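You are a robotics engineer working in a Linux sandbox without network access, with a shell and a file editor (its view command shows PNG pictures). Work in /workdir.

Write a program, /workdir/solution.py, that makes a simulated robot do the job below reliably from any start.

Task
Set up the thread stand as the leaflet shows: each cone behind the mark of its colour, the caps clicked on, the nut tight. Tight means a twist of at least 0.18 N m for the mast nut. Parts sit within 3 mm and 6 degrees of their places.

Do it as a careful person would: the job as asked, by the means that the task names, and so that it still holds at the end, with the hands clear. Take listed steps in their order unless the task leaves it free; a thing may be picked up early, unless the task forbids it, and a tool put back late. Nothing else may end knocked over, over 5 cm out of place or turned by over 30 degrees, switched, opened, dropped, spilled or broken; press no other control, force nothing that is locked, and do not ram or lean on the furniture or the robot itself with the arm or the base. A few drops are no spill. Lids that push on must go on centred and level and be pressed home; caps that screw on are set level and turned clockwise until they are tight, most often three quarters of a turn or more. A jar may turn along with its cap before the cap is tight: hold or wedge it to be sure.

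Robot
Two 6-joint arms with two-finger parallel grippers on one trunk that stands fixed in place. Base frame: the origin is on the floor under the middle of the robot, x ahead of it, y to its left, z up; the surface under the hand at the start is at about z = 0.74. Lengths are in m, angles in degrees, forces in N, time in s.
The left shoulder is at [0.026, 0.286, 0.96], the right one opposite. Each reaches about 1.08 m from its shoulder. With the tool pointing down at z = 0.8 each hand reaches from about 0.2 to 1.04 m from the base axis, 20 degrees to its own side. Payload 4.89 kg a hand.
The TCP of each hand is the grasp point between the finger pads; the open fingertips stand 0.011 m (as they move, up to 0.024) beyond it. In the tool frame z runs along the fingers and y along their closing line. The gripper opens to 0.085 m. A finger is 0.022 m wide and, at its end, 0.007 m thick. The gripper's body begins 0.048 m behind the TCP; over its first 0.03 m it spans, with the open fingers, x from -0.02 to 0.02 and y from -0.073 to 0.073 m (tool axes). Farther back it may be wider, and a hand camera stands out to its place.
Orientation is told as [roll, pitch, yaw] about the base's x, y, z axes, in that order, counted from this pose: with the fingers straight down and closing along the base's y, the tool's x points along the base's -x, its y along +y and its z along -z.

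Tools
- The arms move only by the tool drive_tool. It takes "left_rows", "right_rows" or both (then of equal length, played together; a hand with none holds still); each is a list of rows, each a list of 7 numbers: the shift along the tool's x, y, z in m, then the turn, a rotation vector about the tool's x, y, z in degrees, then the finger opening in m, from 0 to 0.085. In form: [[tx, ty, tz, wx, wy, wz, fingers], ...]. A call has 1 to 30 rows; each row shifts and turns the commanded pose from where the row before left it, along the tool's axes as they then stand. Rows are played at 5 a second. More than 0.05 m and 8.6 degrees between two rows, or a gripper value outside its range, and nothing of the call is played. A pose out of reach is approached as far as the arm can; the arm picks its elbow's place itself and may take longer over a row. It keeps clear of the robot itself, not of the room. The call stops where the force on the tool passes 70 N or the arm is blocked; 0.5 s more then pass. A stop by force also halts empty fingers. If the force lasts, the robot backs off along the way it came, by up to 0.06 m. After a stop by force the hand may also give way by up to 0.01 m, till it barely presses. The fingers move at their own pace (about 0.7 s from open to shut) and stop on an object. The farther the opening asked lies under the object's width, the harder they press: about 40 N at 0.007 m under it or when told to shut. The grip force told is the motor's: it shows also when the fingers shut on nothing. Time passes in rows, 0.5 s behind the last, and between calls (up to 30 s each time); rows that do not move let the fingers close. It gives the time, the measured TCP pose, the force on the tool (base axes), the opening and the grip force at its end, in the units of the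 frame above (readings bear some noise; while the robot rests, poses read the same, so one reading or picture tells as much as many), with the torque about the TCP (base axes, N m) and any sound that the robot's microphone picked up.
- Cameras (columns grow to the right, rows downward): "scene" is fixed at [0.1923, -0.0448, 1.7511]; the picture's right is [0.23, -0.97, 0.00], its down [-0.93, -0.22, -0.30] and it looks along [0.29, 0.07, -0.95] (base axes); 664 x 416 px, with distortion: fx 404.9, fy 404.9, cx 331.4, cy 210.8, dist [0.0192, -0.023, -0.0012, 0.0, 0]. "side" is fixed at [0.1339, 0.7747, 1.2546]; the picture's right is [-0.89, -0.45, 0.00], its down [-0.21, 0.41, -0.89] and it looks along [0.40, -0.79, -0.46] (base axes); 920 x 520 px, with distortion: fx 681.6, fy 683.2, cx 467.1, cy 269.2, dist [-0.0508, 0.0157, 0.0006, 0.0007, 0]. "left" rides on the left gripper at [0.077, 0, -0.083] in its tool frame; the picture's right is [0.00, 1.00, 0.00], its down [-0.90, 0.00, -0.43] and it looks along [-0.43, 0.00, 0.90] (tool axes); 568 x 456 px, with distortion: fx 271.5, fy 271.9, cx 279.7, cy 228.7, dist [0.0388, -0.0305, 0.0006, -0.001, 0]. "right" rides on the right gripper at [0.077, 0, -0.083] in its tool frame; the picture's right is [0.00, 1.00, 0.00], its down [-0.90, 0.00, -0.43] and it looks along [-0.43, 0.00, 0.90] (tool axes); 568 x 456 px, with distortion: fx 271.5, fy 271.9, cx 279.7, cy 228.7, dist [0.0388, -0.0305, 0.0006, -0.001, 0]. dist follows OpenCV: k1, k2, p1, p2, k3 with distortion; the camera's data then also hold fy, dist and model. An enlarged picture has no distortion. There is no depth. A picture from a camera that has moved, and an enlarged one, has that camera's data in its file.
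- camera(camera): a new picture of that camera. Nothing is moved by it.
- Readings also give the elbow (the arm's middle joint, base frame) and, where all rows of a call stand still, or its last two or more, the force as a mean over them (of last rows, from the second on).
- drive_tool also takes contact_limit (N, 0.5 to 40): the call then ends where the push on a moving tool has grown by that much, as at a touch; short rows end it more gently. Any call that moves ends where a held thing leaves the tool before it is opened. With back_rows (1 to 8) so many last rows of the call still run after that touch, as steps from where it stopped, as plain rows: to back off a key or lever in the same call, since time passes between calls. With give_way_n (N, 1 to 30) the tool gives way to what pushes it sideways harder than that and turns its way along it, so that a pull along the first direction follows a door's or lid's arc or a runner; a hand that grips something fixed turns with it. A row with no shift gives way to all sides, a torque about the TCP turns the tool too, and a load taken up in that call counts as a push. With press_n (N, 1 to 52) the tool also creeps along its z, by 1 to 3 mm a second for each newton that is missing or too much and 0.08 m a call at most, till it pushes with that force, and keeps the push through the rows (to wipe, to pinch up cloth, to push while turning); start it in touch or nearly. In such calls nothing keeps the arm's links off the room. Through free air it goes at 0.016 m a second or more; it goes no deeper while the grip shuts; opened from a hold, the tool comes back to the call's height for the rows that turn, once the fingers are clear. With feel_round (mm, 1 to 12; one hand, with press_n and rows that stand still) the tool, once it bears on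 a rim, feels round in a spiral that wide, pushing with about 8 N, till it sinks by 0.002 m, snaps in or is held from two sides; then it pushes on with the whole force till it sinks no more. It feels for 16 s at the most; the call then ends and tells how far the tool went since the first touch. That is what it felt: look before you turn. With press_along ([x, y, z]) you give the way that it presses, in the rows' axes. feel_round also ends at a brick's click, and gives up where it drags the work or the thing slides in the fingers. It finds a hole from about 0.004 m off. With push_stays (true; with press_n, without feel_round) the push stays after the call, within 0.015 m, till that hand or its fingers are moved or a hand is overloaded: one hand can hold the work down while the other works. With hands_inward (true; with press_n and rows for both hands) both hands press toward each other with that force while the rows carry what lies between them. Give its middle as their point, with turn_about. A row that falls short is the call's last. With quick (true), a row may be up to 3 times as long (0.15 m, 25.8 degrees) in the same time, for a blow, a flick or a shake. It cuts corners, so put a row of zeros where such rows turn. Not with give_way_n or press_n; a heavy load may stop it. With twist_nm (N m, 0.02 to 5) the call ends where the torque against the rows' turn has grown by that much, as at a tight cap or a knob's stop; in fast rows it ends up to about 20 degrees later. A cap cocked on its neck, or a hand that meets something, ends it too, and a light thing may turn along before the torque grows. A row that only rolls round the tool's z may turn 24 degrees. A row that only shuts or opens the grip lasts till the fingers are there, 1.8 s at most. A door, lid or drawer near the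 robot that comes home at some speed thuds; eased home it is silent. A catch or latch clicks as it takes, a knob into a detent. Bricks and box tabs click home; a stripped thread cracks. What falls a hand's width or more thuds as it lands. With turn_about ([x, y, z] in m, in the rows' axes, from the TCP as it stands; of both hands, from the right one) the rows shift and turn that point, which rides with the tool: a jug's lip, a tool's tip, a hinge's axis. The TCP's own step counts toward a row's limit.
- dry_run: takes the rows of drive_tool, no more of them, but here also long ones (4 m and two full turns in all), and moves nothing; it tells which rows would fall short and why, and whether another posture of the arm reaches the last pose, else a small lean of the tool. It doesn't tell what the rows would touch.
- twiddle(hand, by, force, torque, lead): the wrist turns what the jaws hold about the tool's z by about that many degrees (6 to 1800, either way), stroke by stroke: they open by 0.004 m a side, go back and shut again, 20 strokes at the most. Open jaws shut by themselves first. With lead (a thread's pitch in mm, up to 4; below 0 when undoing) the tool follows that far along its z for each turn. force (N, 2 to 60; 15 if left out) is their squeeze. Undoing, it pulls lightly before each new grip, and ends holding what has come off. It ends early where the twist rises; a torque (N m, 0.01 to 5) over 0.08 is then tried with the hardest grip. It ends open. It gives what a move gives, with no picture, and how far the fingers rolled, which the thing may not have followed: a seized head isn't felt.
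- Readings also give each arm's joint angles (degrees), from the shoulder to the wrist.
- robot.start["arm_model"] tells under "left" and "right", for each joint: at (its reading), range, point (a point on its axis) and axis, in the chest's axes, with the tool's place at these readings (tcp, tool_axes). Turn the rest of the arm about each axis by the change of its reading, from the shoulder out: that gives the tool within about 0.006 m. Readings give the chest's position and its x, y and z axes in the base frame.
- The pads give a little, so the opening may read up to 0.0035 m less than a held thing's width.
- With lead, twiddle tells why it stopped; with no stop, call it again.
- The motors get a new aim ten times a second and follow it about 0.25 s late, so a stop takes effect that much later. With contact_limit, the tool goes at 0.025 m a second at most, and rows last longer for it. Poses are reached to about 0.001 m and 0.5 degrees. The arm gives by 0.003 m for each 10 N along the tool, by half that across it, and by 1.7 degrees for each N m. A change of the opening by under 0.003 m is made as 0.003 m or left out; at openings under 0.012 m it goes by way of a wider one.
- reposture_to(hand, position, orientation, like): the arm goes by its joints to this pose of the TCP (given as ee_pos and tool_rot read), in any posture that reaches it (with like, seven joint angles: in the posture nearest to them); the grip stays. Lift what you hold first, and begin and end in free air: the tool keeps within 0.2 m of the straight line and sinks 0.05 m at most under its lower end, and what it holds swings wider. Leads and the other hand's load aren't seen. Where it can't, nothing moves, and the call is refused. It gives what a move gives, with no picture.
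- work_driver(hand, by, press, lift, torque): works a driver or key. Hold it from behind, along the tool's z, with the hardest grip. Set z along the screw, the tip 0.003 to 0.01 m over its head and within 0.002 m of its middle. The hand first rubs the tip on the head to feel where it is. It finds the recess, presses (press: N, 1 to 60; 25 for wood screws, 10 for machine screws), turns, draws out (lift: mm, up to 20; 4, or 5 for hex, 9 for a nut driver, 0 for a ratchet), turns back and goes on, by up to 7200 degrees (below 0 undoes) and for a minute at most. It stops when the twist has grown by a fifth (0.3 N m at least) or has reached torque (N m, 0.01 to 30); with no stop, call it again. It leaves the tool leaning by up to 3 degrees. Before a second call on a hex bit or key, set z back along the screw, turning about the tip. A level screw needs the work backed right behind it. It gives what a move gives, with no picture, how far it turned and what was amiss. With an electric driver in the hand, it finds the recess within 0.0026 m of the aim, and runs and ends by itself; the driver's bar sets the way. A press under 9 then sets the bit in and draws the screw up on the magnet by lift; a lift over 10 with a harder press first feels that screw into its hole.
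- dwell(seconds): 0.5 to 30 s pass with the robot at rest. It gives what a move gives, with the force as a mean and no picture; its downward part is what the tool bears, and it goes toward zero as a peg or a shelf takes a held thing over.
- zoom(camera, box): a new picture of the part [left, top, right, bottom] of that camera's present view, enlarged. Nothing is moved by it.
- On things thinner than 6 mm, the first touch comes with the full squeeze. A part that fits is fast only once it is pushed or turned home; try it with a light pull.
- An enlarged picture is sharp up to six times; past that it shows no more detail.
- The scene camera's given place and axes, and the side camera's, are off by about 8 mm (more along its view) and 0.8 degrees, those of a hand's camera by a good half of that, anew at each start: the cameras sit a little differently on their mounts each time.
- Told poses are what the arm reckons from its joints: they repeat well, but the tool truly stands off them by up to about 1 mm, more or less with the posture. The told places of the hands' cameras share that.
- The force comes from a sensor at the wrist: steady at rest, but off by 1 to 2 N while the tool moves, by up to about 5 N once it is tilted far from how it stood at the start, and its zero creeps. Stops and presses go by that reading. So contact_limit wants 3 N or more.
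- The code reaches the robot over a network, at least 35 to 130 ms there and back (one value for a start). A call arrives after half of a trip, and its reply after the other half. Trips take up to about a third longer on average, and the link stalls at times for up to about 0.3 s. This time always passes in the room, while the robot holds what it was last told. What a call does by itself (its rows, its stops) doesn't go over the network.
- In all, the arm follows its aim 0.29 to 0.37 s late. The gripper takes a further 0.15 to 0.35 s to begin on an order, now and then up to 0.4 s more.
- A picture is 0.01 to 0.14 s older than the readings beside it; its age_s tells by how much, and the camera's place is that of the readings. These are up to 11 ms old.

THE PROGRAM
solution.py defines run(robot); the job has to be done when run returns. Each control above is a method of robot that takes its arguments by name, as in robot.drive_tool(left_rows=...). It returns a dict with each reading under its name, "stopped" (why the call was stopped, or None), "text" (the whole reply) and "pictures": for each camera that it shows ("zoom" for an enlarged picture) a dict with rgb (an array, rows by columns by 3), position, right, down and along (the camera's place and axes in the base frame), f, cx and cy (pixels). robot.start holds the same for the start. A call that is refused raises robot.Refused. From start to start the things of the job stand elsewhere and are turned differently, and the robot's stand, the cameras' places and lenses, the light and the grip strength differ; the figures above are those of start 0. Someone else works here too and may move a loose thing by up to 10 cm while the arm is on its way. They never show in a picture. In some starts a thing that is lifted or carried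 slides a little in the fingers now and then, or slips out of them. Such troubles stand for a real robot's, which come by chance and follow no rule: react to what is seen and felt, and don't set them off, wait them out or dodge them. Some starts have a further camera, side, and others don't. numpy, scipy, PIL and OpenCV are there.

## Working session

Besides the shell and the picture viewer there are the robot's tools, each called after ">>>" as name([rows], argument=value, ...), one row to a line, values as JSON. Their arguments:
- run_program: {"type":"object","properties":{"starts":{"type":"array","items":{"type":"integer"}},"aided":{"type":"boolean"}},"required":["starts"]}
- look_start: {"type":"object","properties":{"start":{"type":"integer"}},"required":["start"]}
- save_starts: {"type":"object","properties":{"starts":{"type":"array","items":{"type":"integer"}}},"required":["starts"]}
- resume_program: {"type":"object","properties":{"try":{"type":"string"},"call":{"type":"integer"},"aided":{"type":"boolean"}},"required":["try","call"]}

Start 0 reads:
time: 0.0
left_ee_pos: [0.5373, 0.1605, 1.0168]
left_tool_rot: [-0.1, -0.1, 0.0]
left_force: [0.0, 0.0, 0.0]
left_ft_torque: [0.0, 0.0, 0.0]
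left_finger_gap: 0.0851
left_grip_force: 0.1
left_joint angles: [14.2, 7.3, 0.0, 101.0, 108.4, 90.0, 14.2]
left_elbow: [0.111, 0.4, 1.382]
right_ee_pos: [0.6082, -0.2634, 0.9812]
right_tool_rot: [0.0, 0.0, 0.0]
right_force: [0.0, 0.0, 0.0]
right_ft_torque: [0.0, 0.0, 0.0]
right_finger_gap: 0.0851
right_grip_force: 0.1
right_joint angles: [2.3, 12.6, 0.0, 100.1, 112.7, 90.0, 2.3]
right_elbow: [0.1521, -0.409, 1.3751]
chest position: [-0.0001, -0.0001, 0.9599]
chest axes: [[1.0, 0.0, 0.0], [0.0, 1.0, 0.0], [0.0, 0.0, 1.0]]
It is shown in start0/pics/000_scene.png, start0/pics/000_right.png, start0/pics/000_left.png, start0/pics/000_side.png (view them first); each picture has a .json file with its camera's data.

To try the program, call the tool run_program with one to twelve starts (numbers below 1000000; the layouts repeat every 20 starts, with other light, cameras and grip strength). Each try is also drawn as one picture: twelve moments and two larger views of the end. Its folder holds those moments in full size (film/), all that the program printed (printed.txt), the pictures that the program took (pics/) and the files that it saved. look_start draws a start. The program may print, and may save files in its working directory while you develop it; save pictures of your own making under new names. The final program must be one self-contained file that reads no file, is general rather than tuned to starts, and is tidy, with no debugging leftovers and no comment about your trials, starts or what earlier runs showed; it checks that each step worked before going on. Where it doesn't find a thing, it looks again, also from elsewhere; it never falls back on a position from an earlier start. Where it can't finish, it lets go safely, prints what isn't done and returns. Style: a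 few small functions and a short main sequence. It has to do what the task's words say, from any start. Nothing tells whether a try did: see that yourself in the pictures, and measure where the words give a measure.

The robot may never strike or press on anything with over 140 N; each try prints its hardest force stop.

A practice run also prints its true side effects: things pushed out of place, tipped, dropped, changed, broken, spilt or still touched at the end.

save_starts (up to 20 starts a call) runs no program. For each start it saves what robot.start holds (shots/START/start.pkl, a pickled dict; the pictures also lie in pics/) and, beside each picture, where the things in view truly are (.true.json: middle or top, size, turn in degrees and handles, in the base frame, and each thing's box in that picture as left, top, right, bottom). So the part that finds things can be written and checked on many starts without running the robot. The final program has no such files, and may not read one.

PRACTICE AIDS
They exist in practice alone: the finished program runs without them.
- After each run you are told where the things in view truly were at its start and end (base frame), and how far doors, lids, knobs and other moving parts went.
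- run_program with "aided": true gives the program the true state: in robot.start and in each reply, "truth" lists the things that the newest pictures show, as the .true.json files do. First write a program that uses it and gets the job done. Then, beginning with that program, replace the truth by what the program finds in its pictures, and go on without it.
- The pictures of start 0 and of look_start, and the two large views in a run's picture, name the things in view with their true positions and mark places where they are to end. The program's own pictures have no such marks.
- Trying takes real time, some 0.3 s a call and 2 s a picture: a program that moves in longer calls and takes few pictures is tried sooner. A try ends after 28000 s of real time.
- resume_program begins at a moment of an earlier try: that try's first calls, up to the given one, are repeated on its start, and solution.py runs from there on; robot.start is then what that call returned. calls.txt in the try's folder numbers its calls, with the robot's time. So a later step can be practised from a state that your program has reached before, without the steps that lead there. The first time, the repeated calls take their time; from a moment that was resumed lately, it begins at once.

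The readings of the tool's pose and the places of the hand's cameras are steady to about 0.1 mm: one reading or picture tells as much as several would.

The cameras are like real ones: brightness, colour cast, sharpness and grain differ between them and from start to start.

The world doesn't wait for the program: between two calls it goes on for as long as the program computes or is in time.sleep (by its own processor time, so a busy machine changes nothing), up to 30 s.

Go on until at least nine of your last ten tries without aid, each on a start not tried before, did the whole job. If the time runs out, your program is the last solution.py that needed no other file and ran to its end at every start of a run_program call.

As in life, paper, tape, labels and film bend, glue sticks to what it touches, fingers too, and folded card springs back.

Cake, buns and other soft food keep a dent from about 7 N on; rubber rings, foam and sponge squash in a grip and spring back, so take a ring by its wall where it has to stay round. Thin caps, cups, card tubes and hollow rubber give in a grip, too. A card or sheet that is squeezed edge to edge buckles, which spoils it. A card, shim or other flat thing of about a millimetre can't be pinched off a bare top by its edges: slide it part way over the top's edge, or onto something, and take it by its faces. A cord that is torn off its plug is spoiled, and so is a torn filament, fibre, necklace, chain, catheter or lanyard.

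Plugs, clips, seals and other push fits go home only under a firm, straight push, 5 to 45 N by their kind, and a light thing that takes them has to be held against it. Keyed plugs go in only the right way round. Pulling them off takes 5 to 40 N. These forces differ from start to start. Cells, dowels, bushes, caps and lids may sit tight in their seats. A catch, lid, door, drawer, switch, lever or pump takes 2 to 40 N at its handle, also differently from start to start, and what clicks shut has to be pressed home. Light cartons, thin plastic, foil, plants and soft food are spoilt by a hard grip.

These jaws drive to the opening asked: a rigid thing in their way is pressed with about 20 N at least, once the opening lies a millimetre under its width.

```bash
cd /workdir; ls -laR . | head -50; for f in start0/pics/*.json; do echo $f; cat $f; echo; done; nproc; free -g; python3 -V
```

```text
.:
total 16
drwxr-xr-x  4 agent agent 4096 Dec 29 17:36 .
drwxr-xr-x 22 root  root  4096 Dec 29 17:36 ..
drwxr-xr-x  2 agent agent 4096 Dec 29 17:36 pics
drwxr-xr-x  3 agent agent 4096 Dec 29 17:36 start0

./pics:
total 8
drwxr-xr-x 2 agent agent 4096 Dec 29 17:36 .
drwxr-xr-x 4 agent agent 4096 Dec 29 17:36 ..

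./start0:
total 12
drwxr-xr-x 3 agent agent 4096 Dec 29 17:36 .
drwxr-xr-x 4 agent agent 4096 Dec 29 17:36 ..
drwxr-xr-x 2 agent agent 4096 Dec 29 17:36 pics

./start0/pics:
total 1808
drwxr-xr-x 2 agent agent   4096 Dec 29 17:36 .
drwxr-xr-x 3 agent agent   4096 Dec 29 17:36 ..
-rw-r--r-- 1 agent agent    268 Jan  1  1970 000_left.json
-rw-r--r-- 1 agent agent 322623 Jan  1  1970 000_left.png
-rw-r--r-- 1 agent agent    273 Jan  1  1970 000_right.json
-rw-r--r-- 1 agent agent 366066 Jan  1  1970 000_right.png
-rw-r--r-- 1 agent agent    274 Jan  1  1970 000_scene.json
-rw-r--r-- 1 agent agent 414621 Jan  1  1970 000_scene.png
-rw-r--r-- 1 agent agent    272 Jan  1  1970 000_side.json
-rw-r--r-- 1 agent agent 716039 Jan  1  1970 000_side.png
start0/pics/000_left.json
{"position": [0.4594, 0.1611, 1.0993], "right": [-0.001, 1.0, 0.0005], "down": [0.902, 0.0007, 0.4318], "along": [0.4318, 0.0009, -0.902], "f": 271.5, "cx": 279.7, "cy": 228.7, "fy": 271.9, "dist": [0.0388, -0.0305, 0.0006, -0.001, 0], "model": "radial", "age_s": 0.1}
start0/pics/000_right.json
{"position": [0.5305, -0.2639, 1.0648], "right": [-0.001, 1.0, 0.0013], "down": [0.9027, 0.0003, 0.4304], "along": [0.4304, 0.0016, -0.9027], "f": 271.5, "cx": 279.7, "cy": 228.7, "fy": 271.9, "dist": [0.0388, -0.0305, 0.0006, -0.001, 0], "model": "radial", "age_s": 0.105}
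start0/pics/000_scene.json
{"position": [0.1923, -0.0448, 1.7511], "right": [0.2322, -0.9727, 0.0], "down": [-0.9276, -0.2215, -0.3009], "along": [0.2926, 0.0699, -0.9537], "f": 404.9, "cx": 331.4, "cy": 210.8, "fy": 404.9, "dist": [0.0192, -0.023, -0.0012, 0.0, 0], "model": "radial", "age_s": 0.105}
start0/pics/000_side.json
{"position": [0.1339, 0.7747, 1.2546], "right": [-0.892, -0.452, 0.0], "down": [-0.207, 0.4084, -0.889], "along": [0.4018, -0.793, -0.4579], "f": 681.6, "cx": 467.1, "cy": 269.2, "fy": 683.2, "dist": [-0.0508, 0.0157, 0.0006, 0.0007, 0], "model": "radial", "age_s": 0.082}
2
               total        used        free      shared  buff/cache   available
Mem:               3           0           3           0           0           3
Swap:              0           0           0
Python 3.13.15
```

View /workdir/start0/pics/000_scene.png

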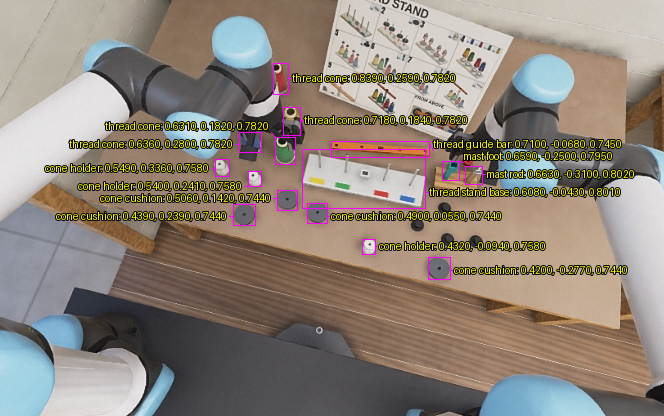

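View /workdir/start0/pics/000_right.png

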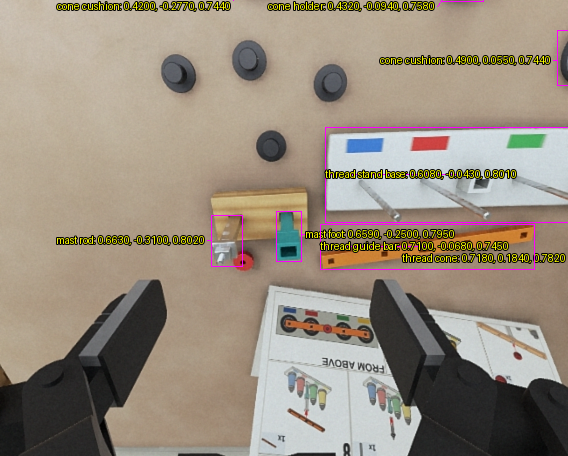

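View /workdir/start0/pics/000_left.png

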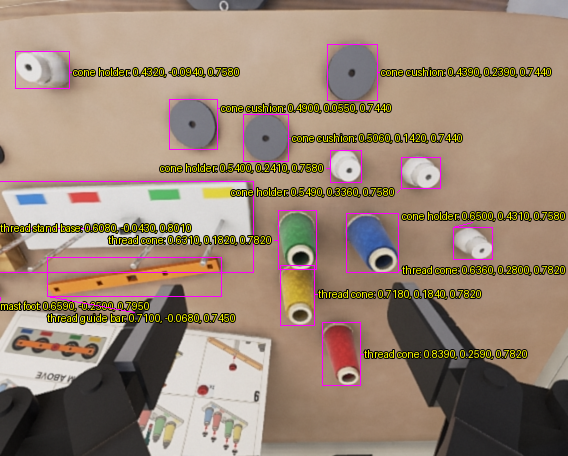

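View /workdir/start0/pics/000_side.png

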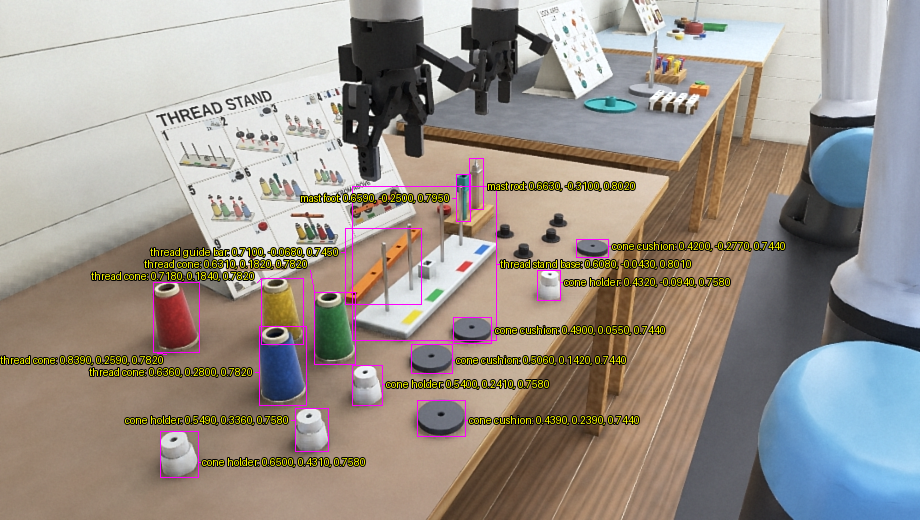

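>>> save_starts(starts=[0,1,2,3,4,5,6,7,8,9,10,11,12,13,14,15,16,17,18,19])

```text
shots/0: start.pkl, pics/000_scene.true.json, pics/000_right.true.json, pics/000_left.true.json, pics/000_side.true.json
shots/1: start.pkl, pics/000_scene.true.json, pics/000_right.true.json, pics/000_left.true.json, pics/000_side.true.json
shots/2: start.pkl, pics/000_scene.true.json, pics/000_right.true.json, pics/000_left.true.json, pics/000_side.true.json
shots/3: start.pkl, pics/000_scene.true.json, pics/000_right.true.json, pics/000_left.true.json, pics/000_side.true.json
shots/4: start.pkl, pics/000_scene.true.json, pics/000_right.true.json, pics/000_left.true.json, pics/000_side.true.json
shots/5: start.pkl, pics/000_scene.true.json, pics/000_right.true.json, pics/000_left.true.json, pics/000_side.true.json
shots/6: start.pkl, pics/000_scene.true.json, pics/000_right.true.json, pics/000_left.true.json, pics/000_side.true.json
shots/7: start.pkl, pics/000_scene.true.json, pics/000_right.true.json, pics/000_left.true.json, pics/000_side.true.json
shots/8: start.pkl, pics/000_scene.true.json, pics/000_right.true.json, pics/000_left.true.json, pics/000_side.true.json
shots/9: start.pkl, pics/000_scene.true.json, pics/000_right.true.json, pics/000_left.true.json, pics/000_side.true.json
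shots/10: start.pkl, pics/000_scene.true.json, pics/000_right.true.json, pics/000_left.true.json, pics/000_side.true.json
shots/11: start.pkl, pics/000_scene.true.json, pics/000_right.true.json, pics/000_left.true.json, pics/000_side.true.json
shots/12: start.pkl, pics/000_scene.true.json, pics/000_right.true.json, pics/000_left.true.json, pics/000_side.true.json
shots/13: start.pkl, pics/000_scene.true.json, pics/000_right.true.json, pics/000_left.true.json, pics/000_side.true.json
shots/14: start.pkl, pics/000_scene.true.json, pics/000_right.true.json, pics/000_left.true.json, pics/000_side.true.json
shots/15: start.pkl, pics/000_scene.true.json, pics/000_right.true.json, pics/000_left.true.json, pics/000_side.true.json
shots/16: start.pkl, pics/000_scene.true.json, pics/000_right.true.json, pics/000_left.true.json, pics/000_side.true.json
shots/17: start.pkl, pics/000_scene.true.json, pics/000_right.true.json, pics/000_left.true.json, pics/000_side.true.json
shots/18: start.pkl, pics/000_scene.true.json, pics/000_right.true.json, pics/000_left.true.json, pics/000_side.true.json
shots/19: start.pkl, pics/000_scene.true.json, pics/000_right.true.json, pics/000_left.true.json, pics/000_side.true.json
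```

```bash
cd /workdir; cat > solution.py <<'EOF'
import pickle
from PIL import Image
def run(robot):
    s = robot.start
    print({k:(v if k not in ('pictures',) else list(v)) for k,v in s.items()})
    for i,(cam,box) in enumerate([("scene",[310,0,520,150]),("scene",[320,0,420,70]),("scene",[410,10,520,80]),("scene",[315,50,410,120]),("scene",[390,70,500,140]),("side",[140,70,430,310]),("scene",[295,130,500,260]),("side",[330,150,580,350])]):
        r = robot.zoom(camera=cam, box=box)
        Image.fromarray(r['pictures']['zoom']['rgb']).save(f'z{i}.png')
        print({k:v for k,v in r['pictures']['zoom'].items() if k!='rgb'}, r['pictures']['zoom']['rgb'].shape)
    print(r['text'])
EOF
```

```text
(no output)
```

>>> run_program(starts=[0], aided=true)

```text
start 0: the program ran to its end; ended at 2 s after 8 calls; force stops 0; side effects: none; picture: runs/002_start0/film.png
truly, at the start (base frame, m): thread stand base middle [0.608, -0.043, 0.801], turned -88.0 degrees; cone cushion middle [0.439, 0.239, 0.744], turned -77.0 degrees; cone holder middle [0.432, -0.094, 0.758], turned 77.0 degrees; thread cone middle [0.718, 0.184, 0.782], turned 179.0 degrees; cone cushion middle [0.42, -0.277, 0.744], turned -156.0 degrees; cone holder middle [0.65, 0.431, 0.758], turned -27.0 degrees; thread cone middle [0.631, 0.182, 0.782], turned -88.0 degrees; cone cushion middle [0.506, 0.142, 0.744], turned 145.0 degrees; cone holder middle [0.549, 0.336, 0.758], turned -59.0 degrees; thread cone middle [0.839, 0.259, 0.782], turned -104.0 degrees; cone cushion middle [0.49, 0.055, 0.744], turned 93.0 degrees; cone holder middle [0.54, 0.241, 0.758], turned 50.0 degrees; thread cone middle [0.636, 0.28, 0.782], turned -71.0 degrees; mast foot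 middle [0.659, -0.25, 0.795], turned -86.0 degrees; mast rod middle [0.663, -0.31, 0.802], turned -86.0 degrees; thread guide bar middle [0.71, -0.068, 0.745], turned 99.0 degrees
truly, at the end (base frame, m): thread stand base middle [0.608, -0.043, 0.801], turned -88.0 degrees; cone cushion middle [0.439, 0.239, 0.744], turned -77.0 degrees; cone holder middle [0.432, -0.094, 0.758], turned 77.0 degrees; thread cone middle [0.718, 0.184, 0.782], turned 179.0 degrees; cone cushion middle [0.42, -0.277, 0.744], turned -156.0 degrees; cone holder middle [0.65, 0.431, 0.758], turned -27.0 degrees; thread cone middle [0.631, 0.182, 0.782], turned -88.0 degrees; cone cushion middle [0.506, 0.142, 0.744], turned 145.0 degrees; cone holder middle [0.549, 0.336, 0.758], turned -59.0 degrees; thread cone middle [0.839, 0.259, 0.782], turned -104.0 degrees; cone cushion middle [0.49, 0.055, 0.744], turned 93.0 degrees; cone holder middle [0.54, 0.241, 0.758], turned 50.0 degrees; thread cone middle [0.636, 0.28, 0.782], turned -71.0 degrees; mast foot middle [0.659, -0.25, 0.795], turned -86.0 degrees; mast rod middle [0.663, -0.31, 0.802], turned -86.0 degrees; thread guide bar middle [0.71, -0.068, 0.745], turned 99.0 degrees
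[0.1522, -0.4092, 0.4148], [0.5135, -0.3945, 0.2633], [0.5083, -0.2676, 0.2633], [0.6082, -0.2635, 0.1633]], 'axis': [[0.0, 0.0, 1.0], [-0.0408, 0.9992, 0.0], [0.0, 0.0, 0.0], [-0.0408, 0.9992, 0.0], [0.0408, -0.9992, 0.0], [-0.9992, -0.0408, 0.0002], [-0.0002, 0.0, -1.0]], 'slides': [False, False, False, False, False, False, False], 'tcp': [0.6082, -0.2635, 0.0213], 'tool_axes': [[-1.0, 0.0, 0.0002], [0.0, 1.0, 0.0], [-0.0002, 0.0, -1.0]]}}}
{'position': array([ 0.1923, -0.0448,  1.7511]), 'right': array([ 0.2322, -0.9727,  0.    ]), 'down': array([-0.9276, -0.2215, -0.3009]), 'along': array([ 0.2926,  0.0699, -0.9537]), 'f': 1126.2, 'cx': 100.2, 'cy': 583.1, 'age_s': 0.081} (415, 664, 3)
{'position': array([ 0.1923, -0.0448,  1.7511]), 'right': array([ 0.2322, -0.9727,  0.    ]), 'down': array([-0.9276, -0.2215, -0.3009]), 'along': array([ 0.2926,  0.0699, -0.9537]), 'f': 2418.9, 'cx': 102.0, 'cy': 1252.7, 'age_s': 0.097} (415, 664, 3)
{'position': array([ 0.1923, -0.0448,  1.7511]), 'right': array([ 0.2322, -0.9727,  0.    ]), 'down': array([-0.9276, -0.2215, -0.3009]), 'along': array([ 0.2926,  0.0699, -0.9537]), 'f': 2413.2, 'cx': -460.7, 'cy': 1190.0, 'age_s': 0.09} (415, 664, 3)
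{'position': array([ 0.1923, -0.0448,  1.7511]), 'right': array([ 0.2322, -0.9727,  0.    ]), 'down': array([-0.9276, -0.2215, -0.3009]), 'along': array([ 0.2926,  0.0699, -0.9537]), 'f': 2413.2, 'cx': 147.0, 'cy': 954.8, 'age_s': 0.106} (415, 664, 3)
{'position': array([ 0.1923, -0.0448,  1.7511]), 'right': array([ 0.2322, -0.9727,  0.    ]), 'down': array([-0.9276, -0.2215, -0.3009]), 'along': array([ 0.2926,  0.0699, -0.9537]), 'f': 2404.8, 'cx': -340.7, 'cy': 833.3, 'age_s': 0.098} (415, 664, 3)
{'position': array([0.1339, 0.7747, 1.2546]), 'right': array([-0.892, -0.452,  0.   ]), 'down': array([-0.207 ,  0.4084, -0.889 ]), 'along': array([ 0.4018, -0.793 , -0.4579]), 'f': 1450.8, 'cx': 853.4, 'cy': 430.0, 'age_s': 0.092} (518, 920, 3)
{'position': array([ 0.1923, -0.0448,  1.7511]), 'right': array([ 0.2322, -0.9727,  0.    ]), 'down': array([-0.9276, -0.2215, -0.3009]), 'along': array([ 0.2926,  0.0699, -0.9537]), 'f': 1294.6, 'cx': 121.1, 'cy': 257.7, 'age_s': 0.093} (415, 664, 3)
{'position': array([0.1339, 0.7747, 1.2546]), 'right': array([-0.892, -0.452,  0.   ]), 'down': array([-0.207 ,  0.4084, -0.889 ]), 'along': array([ 0.4018, -0.793 , -0.4579]), 'f': 1761.5, 'cx': 491.6, 'cy': 308.6, 'age_s': 0.073} (518, 920, 3)
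2.58 times; it has an f, cx and cy of its own
```

```bash
cd /workdir; ls -R runs/002_start0; head -c 9000 runs/002_start0/printed.txt; echo; cat shots/0/pics/000_side.true.json
```

```text
runs/002_start0:
calls.txt
film
film.png
pics
printed.txt
solution.py
z0.png
z1.png
z2.png
z3.png
z4.png
z5.png
z6.png
z7.png

runs/002_start0/film:
00_0s.png
01_0s.png
02_0s.png
03_0s.png
04_0s.png
05_0s.png
06_2s.png
07_2s.png
08_2s.png
09_2s.png
10_2s.png
11_2s.png

runs/002_start0/pics:
000_left.json
000_left.png
000_right.json
000_right.png
000_scene.json
000_scene.png
000_side.json
000_side.png
001_zoom.json
001_zoom.png
002_zoom.json
002_zoom.png
003_zoom.json
003_zoom.png
004_zoom.json
004_zoom.png
005_zoom.json
005_zoom.png
006_zoom.json
006_zoom.png
007_zoom.json
007_zoom.png
008_zoom.json
008_zoom.png
{'stopped': None, 'text': 'time: 0.0\nleft_ee_pos: [0.5373, 0.1605, 1.0168]\nleft_tool_rot: [-0.1, -0.1, 0.0]\nleft_force: [0.0, 0.0, 0.0]\nleft_ft_torque: [0.0, 0.0, 0.0]\nleft_finger_gap: 0.0851\nleft_grip_force: 0.1\nleft_joint angles: [14.2, 7.3, 0.0, 101.0, 108.4, 90.0, 14.2]\nleft_elbow: [0.111, 0.4, 1.382]\nright_ee_pos: [0.6082, -0.2634, 0.9812]\nright_tool_rot: [0.0, 0.0, 0.0]\nright_force: [0.0, 0.0, 0.0]\nright_ft_torque: [0.0, 0.0, 0.0]\nright_finger_gap: 0.0851\nright_grip_force: 0.1\nright_joint angles: [2.3, 12.6, 0.0, 100.1, 112.7, 90.0, 2.3]\nright_elbow: [0.1521, -0.409, 1.3751]\nchest position: [-0.0001, -0.0001, 0.9599]\nchest axes: [[1.0, 0.0, 0.0], [0.0, 1.0, 0.0], [0.0, 0.0, 1.0]]', 'time': 0.0, 'left_ee_pos': [0.5373, 0.1605, 1.0168], 'left_tool_rot': [-0.1, -0.1, 0.0], 'left_force': [0.0, 0.0, 0.0], 'left_ft_torque': [0.0, 0.0, 0.0], 'left_finger_gap': 0.0851, 'left_grip_force': 0.1, 'left_joint angles': [14.2, 7.3, 0.0, 101.0, 108.4, 90.0, 14.2], 'left_elbow':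 [0.111, 0.4, 1.382], 'right_ee_pos': [0.6082, -0.2634, 0.9812], 'right_tool_rot': [0.0, 0.0, 0.0], 'right_force': [0.0, 0.0, 0.0], 'right_ft_torque': [0.0, 0.0, 0.0], 'right_finger_gap': 0.0851, 'right_grip_force': 0.1, 'right_joint angles': [2.3, 12.6, 0.0, 100.1, 112.7, 90.0, 2.3], 'right_elbow': [0.1521, -0.409, 1.3751], 'chest position': [-0.0001, -0.0001, 0.9599], 'chest axes': [[1.0, 0.0, 0.0], [0.0, 1.0, 0.0], [0.0, 0.0, 1.0]], 'truth': [{'name': 'thread stand base', 'centre': [0.608, -0.043, 0.801], 'size': [0.32, 0.088, 0.122], 'yaw': -88.0, 'tilt': 0, 'foot_top_z': [0.74, 0.862]}, {'name': 'cone cushion', 'centre': [0.439, 0.239, 0.744], 'size': [0.054, 0.054, 0.009], 'yaw': -77.0, 'tilt': 0, 'foot_top_z': [0.74, 0.749]}, {'name': 'cone holder', 'centre': [0.432, -0.094, 0.758], 'size': [0.036, 0.036, 0.036], 'yaw': 77.0, 'tilt': 0, 'foot_top_z': [0.74, 0.776]}, {'name': 'thread cone', 'centre': [0.718, 0.184, 0.782], 'size': [0.053, 0.053, 0.085], 'yaw': 179.0, 'tilt': 0, 'foot_top_z': [0.74, 0.825]}, {'name': 'cone cushion', 'centre': [0.42, -0.277, 0.744], 'size': [0.054, 0.054, 0.009], 'yaw': -156.0, 'tilt': 0, 'foot_top_z': [0.74, 0.749]}, {'name': 'cone holder', 'centre': [0.65, 0.431, 0.758], 'size': [0.036, 0.036, 0.036], 'yaw': -27.0, 'tilt': 0, 'foot_top_z': [0.74, 0.776]}, {'name': 'thread cone', 'centre': [0.631, 0.182, 0.782], 'size': [0.053, 0.053, 0.085], 'yaw': -88.0, 'tilt': 0, 'foot_top_z': [0.74, 0.825]}, {'name': 'cone cushion', 'centre': [0.506, 0.142, 0.744], 'size': [0.054, 0.054, 0.009], 'yaw': 145.0, 'tilt': 0, 'foot_top_z': [0.74, 0.749]}, {'name': 'cone holder', 'centre': [0.549, 0.336, 0.758], 'size': [0.036, 0.036, 0.036], 'yaw': -59.0, 'tilt': 0, 'foot_top_z': [0.74, 0.776]}, {'name': 'thread cone', 'centre': [0.839, 0.259, 0.782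], 'size': [0.053, 0.053, 0.085], 'yaw': -104.0, 'tilt': 0, 'foot_top_z': [0.74, 0.825]}, {'name': 'cone cushion', 'centre': [0.49, 0.055, 0.744], 'size': [0.054, 0.054, 0.009], 'yaw': 93.0, 'tilt': 0, 'foot_top_z': [0.74, 0.749]}, {'name': 'cone holder', 'centre': [0.54, 0.241, 0.758], 'size': [0.036, 0.036, 0.036], 'yaw': 50.0, 'tilt': 0, 'foot_top_z': [0.74, 0.776]}, {'name': 'thread cone', 'centre': [0.636, 0.28, 0.782], 'size': [0.053, 0.053, 0.085], 'yaw': -71.0, 'tilt': 0, 'foot_top_z': [0.74, 0.825]}, {'name': 'mast foot', 'centre': [0.659, -0.25, 0.795], 'size': [0.022, 0.018, 0.102], 'yaw': -86.0, 'tilt': 0, 'foot_top_z': [0.744, 0.846]}, {'name': 'mast rod', 'centre': [0.663, -0.31, 0.802], 'size': [0.022, 0.018, 0.116], 'yaw': -86.0, 'tilt': 0, 'foot_top_z': [0.744, 0.86]}, {'name': 'thread guide bar', 'centre': [0.71, -0.068, 0.745], 'size': [0.268, 0.02, 0.01], 'yaw': 99.0, 'tilt': 0, 'foot_top_z': [0.74, 0.75]}], 'pictures': ['scene', 'right', 'left', 'side'], 'arm_model': {'left': {'at': [14.23, 7.28, 0.0, 101.01, 108.37, 89.95, 14.24], 'range': [[-170.0, 170.0], [-95.0, 112.0], [0.0, 0.0], [2.0, 164.0], [-66.0, 273.0], [-170.0, 170.0], [-175.0, 175.0]], 'point': [[0.06, 0.42, 0.0], [0.0261, 0.2862, 0.0], [0.0261, 0.2862, 0.0], [0.1105, 0.4, 0.4216], [0.4713, 0.3085, 0.2985], [0.44, 0.1854, 0.2985], [0.5371, 0.1607, 0.1986]], 'axis': [[0.0, 0.0, -1.0], [0.2458, 0.9693, 0.0], [0.0, 0.0, 0.0], [0.2458, 0.9693, 0.0], [-0.2458, -0.9693, 0.0], [0.9693, -0.2458, 0.0012], [-0.001, 0.0011, 1.0]], 'slides': [False, False, False, False, False, False, False], 'tcp': [0.5372, 0.1605, 0.0566], 'tool_axes': [[-1.0, -0.0001, -0.001], [-0.0001, 1.0, -0.0011], [0.001, -0.0011, -1.0]]}, 'right': {'at': [2.34, 12.58, 0.0, 100.15, 112.72, 90.0, 2.34], 'range': [[-170.0, 170.0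], [-95.0, 112.0], [0.0, 0.0], [2.0, 164.0], [-66.0, 273.0], [-170.0, 170.0], [-175.0, 175.0]], 'point': [[0.06, -0.42, 0.0], [0.0544, -0.2821, 0.0], [0.0544, -0.2821, 0.0], [0.1522, -0.4092, 0.4148], [0.5135, -0.3945, 0.2633], [0.5083, -0.2676, 0.2633], [0.6082, -0.2635, 0.1633]], 'axis': [[0.0, 0.0, 1.0], [-0.0408, 0.9992, 0.0], [0.0, 0.0, 0.0], [-0.0408, 0.9992, 0.0], [0.0408, -0.9992, 0.0], [-0.9992, -0.0408, 0.0002], [-0.0002, 0.0, -1.0]], 'slides': [False, False, False, False, False, False, False], 'tcp': [0.6082, -0.2635, 0.0213], 'tool_axes': [[-1.0, 0.0, 0.0002], [0.0, 1.0, 0.0], [-0.0002, 0.0, -1.0]]}}}
{'position': array([ 0.1923, -0.0448,  1.7511]), 'right': array([ 0.2322, -0.9727,  0.    ]), 'down': array([-0.9276, -0.2215, -0.3009]), 'along': array([ 0.2926,  0.0699, -0.9537]), 'f': 1126.2, 'cx': 100.2, 'cy': 583.1, 'age_s': 0.081} (415, 664, 3)
{'position': array([ 0.1923, -0.0448,  1.7511]), 'right': array([ 0.2322, -0.9727,  0.    ]), 'down': array([-0.9276, -0.2215, -0.3009]), 'along': array([ 0.2926,  0.0699, -0.9537]), 'f': 2418.9, 'cx': 102.0, 'cy': 1252.7, 'age_s': 0.097} (415, 664, 3)
{'position': array([ 0.1923, -0.0448,  1.7511]), 'right': array([ 0.2322, -0.9727,  0.    ]), 'down': array([-0.9276, -0.2215, -0.3009]), 'along': array([ 0.2926,  0.0699, -0.9537]), 'f': 2413.2, 'cx': -460.7, 'cy': 1190.0, 'age_s': 0.09} (415, 664, 3)
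{'position': array([ 0.1923, -0.0448,  1.7511]), 'right': array([ 0.2322, -0.9727,  0.    ]), 'down': array([-0.9276, -0.2215, -0.3009]), 'along': array([ 0.2926,  0.0699, -0.9537]), 'f': 2413.2, 'cx': 147.0, 'cy': 954.8, 'age_s': 0.106} (415, 664, 3)
{'position': array([ 0.1923, -0.0448,  1.7511]), 'right': array([ 0.2322, -0.9727,  0.    ]), 'down': array([-0.9276, -0.2215, -0.3009]), 'along': array([ 0.2926,  0.0699, -0.9537]), 'f': 2404.8, 'cx': -340.7, 'cy': 833.3, 'age_s': 0.098} (415, 664, 3)
{'position': array([0.1339, 0.7747, 1.2546]), 'right': array([-0.892, -0.452,  0.   ]), 'down': array([-0.207 ,  0.4084, -0.889 ]), 'along': array([ 0.4018, -0.793 , -0.4579]), 'f': 1450.8, 'cx': 853.4, 'cy': 430.0, 'age_s': 0.092} (518, 920, 3)
{'position': array([ 0.1923, -0.0448,  1.7511]), 'right': array([ 0.2322, -0.9727,  0.    ]), 'down': array([-0.9276, -0.2215, -0.3009]), 'along': array([ 0.2926,  0.0699, -0.9537]), 'f': 1294.6, 'cx': 121.1, 'cy': 257.7, 'age_s': 0.093} (415, 664, 3)
{'position': array([0.1339, 0.7747, 1.2546]), 'right': array([-0.892, -0.452,  0.   ]), 'down': array([-0.207 ,  0.4084, -0.889 ]), 'along': array([ 0.4018, -0.793 , -0.4579]), 'f': 1761.5, 'cx': 491.6, 'cy': 308.6, 'age_s': 0.073} (518, 920, 3)
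2.58 times; it has an f, cx and cy of its own

{"time_s": 0.0, "things": [{"name": "thread stand base", "centre": [0.608, -0.043, 0.801], "size": [0.32, 0.088, 0.122], "yaw": -88.0, "tilt": 0, "foot_top_z": [0.74, 0.862], "box": [352, 186, 496, 340]}, {"name": "cone cushion", "centre": [0.439, 0.239, 0.744], "size": [0.054, 0.054, 0.009], "yaw": -77.0, "tilt": 0, "foot_top_z": [0.74, 0.749], "box": [417, 400, 465, 436]}, {"name": "cone holder", "centre": [0.432, -0.094, 0.758], "size": [0.036, 0.036, 0.036], "yaw": 77.0, "tilt": 0, "foot_top_z": [0.74, 0.776], "box": [537, 270, 560, 300]}, {"name": "thread cone", "centre": [0.718, 0.184, 0.782], "size": [0.053, 0.053, 0.085], "yaw": 179.0, "tilt": 0, "foot_top_z": [0.74, 0.825], "box": [261, 278, 303, 344]}, {"name": "cone cushion", "centre": [0.42, -0.277, 0.744], "size": [0.054, 0.054, 0.009], "yaw": -156.0, "tilt": 0, "foot_top_z": [0.74, 0.749], "box": [576, 239, 608, 257]}, {"name": "cone holder", "centre": [0.65, 0.431, 0.758], "size": [0.036, 0.036, 0.036], "yaw": -27.0, "tilt": 0, "foot_top_z": [0.74, 0.776], "box": [160, 431, 198, 477]}, {"name": "thread cone", "centre": [0.631, 0.182, 0.782], "size": [0.053, 0.053, 0.085], "yaw": -88.0, "tilt": 0, "foot_top_z": [0.74, 0.825], "box": [314, 292, 355, 364]}, {"name": "cone cushion", "centre": [0.506, 0.142, 0.744], "size": [0.054, 0.054, 0.009], "yaw": 145.0, "tilt": 0, "foot_top_z": [0.74, 0.749], "box": [411, 344, 452, 373]}, {"name": "cone holder", "centre": [0.549, 0.336, 0.758], "size": [0.036, 0.036, 0.036], "yaw": -59.0, "tilt": 0, "foot_top_z": [0.74, 0.776], "box": [295, 408, 328, 451]}, {"name": "thread cone", "centre": [0.839, 0.259, 0.782], "size": [0.053, 0.053, 0.085], "yaw": -104.0, "tilt": 0, "foot_top_z": [0.74, 0.825], "box": [153, 282, 199, 352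]}, {"name": "cone cushion", "centre": [0.49, 0.055, 0.744], "size": [0.054, 0.054, 0.009], "yaw": 93.0, "tilt": 0, "foot_top_z": [0.74, 0.749], "box": [453, 317, 491, 343]}, {"name": "cone holder", "centre": [0.54, 0.241, 0.758], "size": [0.036, 0.036, 0.036], "yaw": 50.0, "tilt": 0, "foot_top_z": [0.74, 0.776], "box": [352, 365, 382, 405]}, {"name": "thread cone", "centre": [0.636, 0.28, 0.782], "size": [0.053, 0.053, 0.085], "yaw": -71.0, "tilt": 0, "foot_top_z": [0.74, 0.825], "box": [259, 326, 306, 405]}, {"name": "mast foot", "centre": [0.659, -0.25, 0.795], "size": [0.022, 0.018, 0.102], "yaw": -86.0, "tilt": 0, "foot_top_z": [0.744, 0.846], "box": [456, 174, 470, 221]}, {"name": "mast rod", "centre": [0.663, -0.31, 0.802], "size": [0.022, 0.018, 0.116], "yaw": -86.0, "tilt": 0, "foot_top_z": [0.744, 0.86], "box": [469, 158, 483, 209]}, {"name": "thread guide bar", "centre": [0.71, -0.068, 0.745], "size": [0.268, 0.02, 0.01], "yaw": 99.0, "tilt": 0, "foot_top_z": [0.74, 0.75], "box": [345, 228, 421, 304]}]}
```

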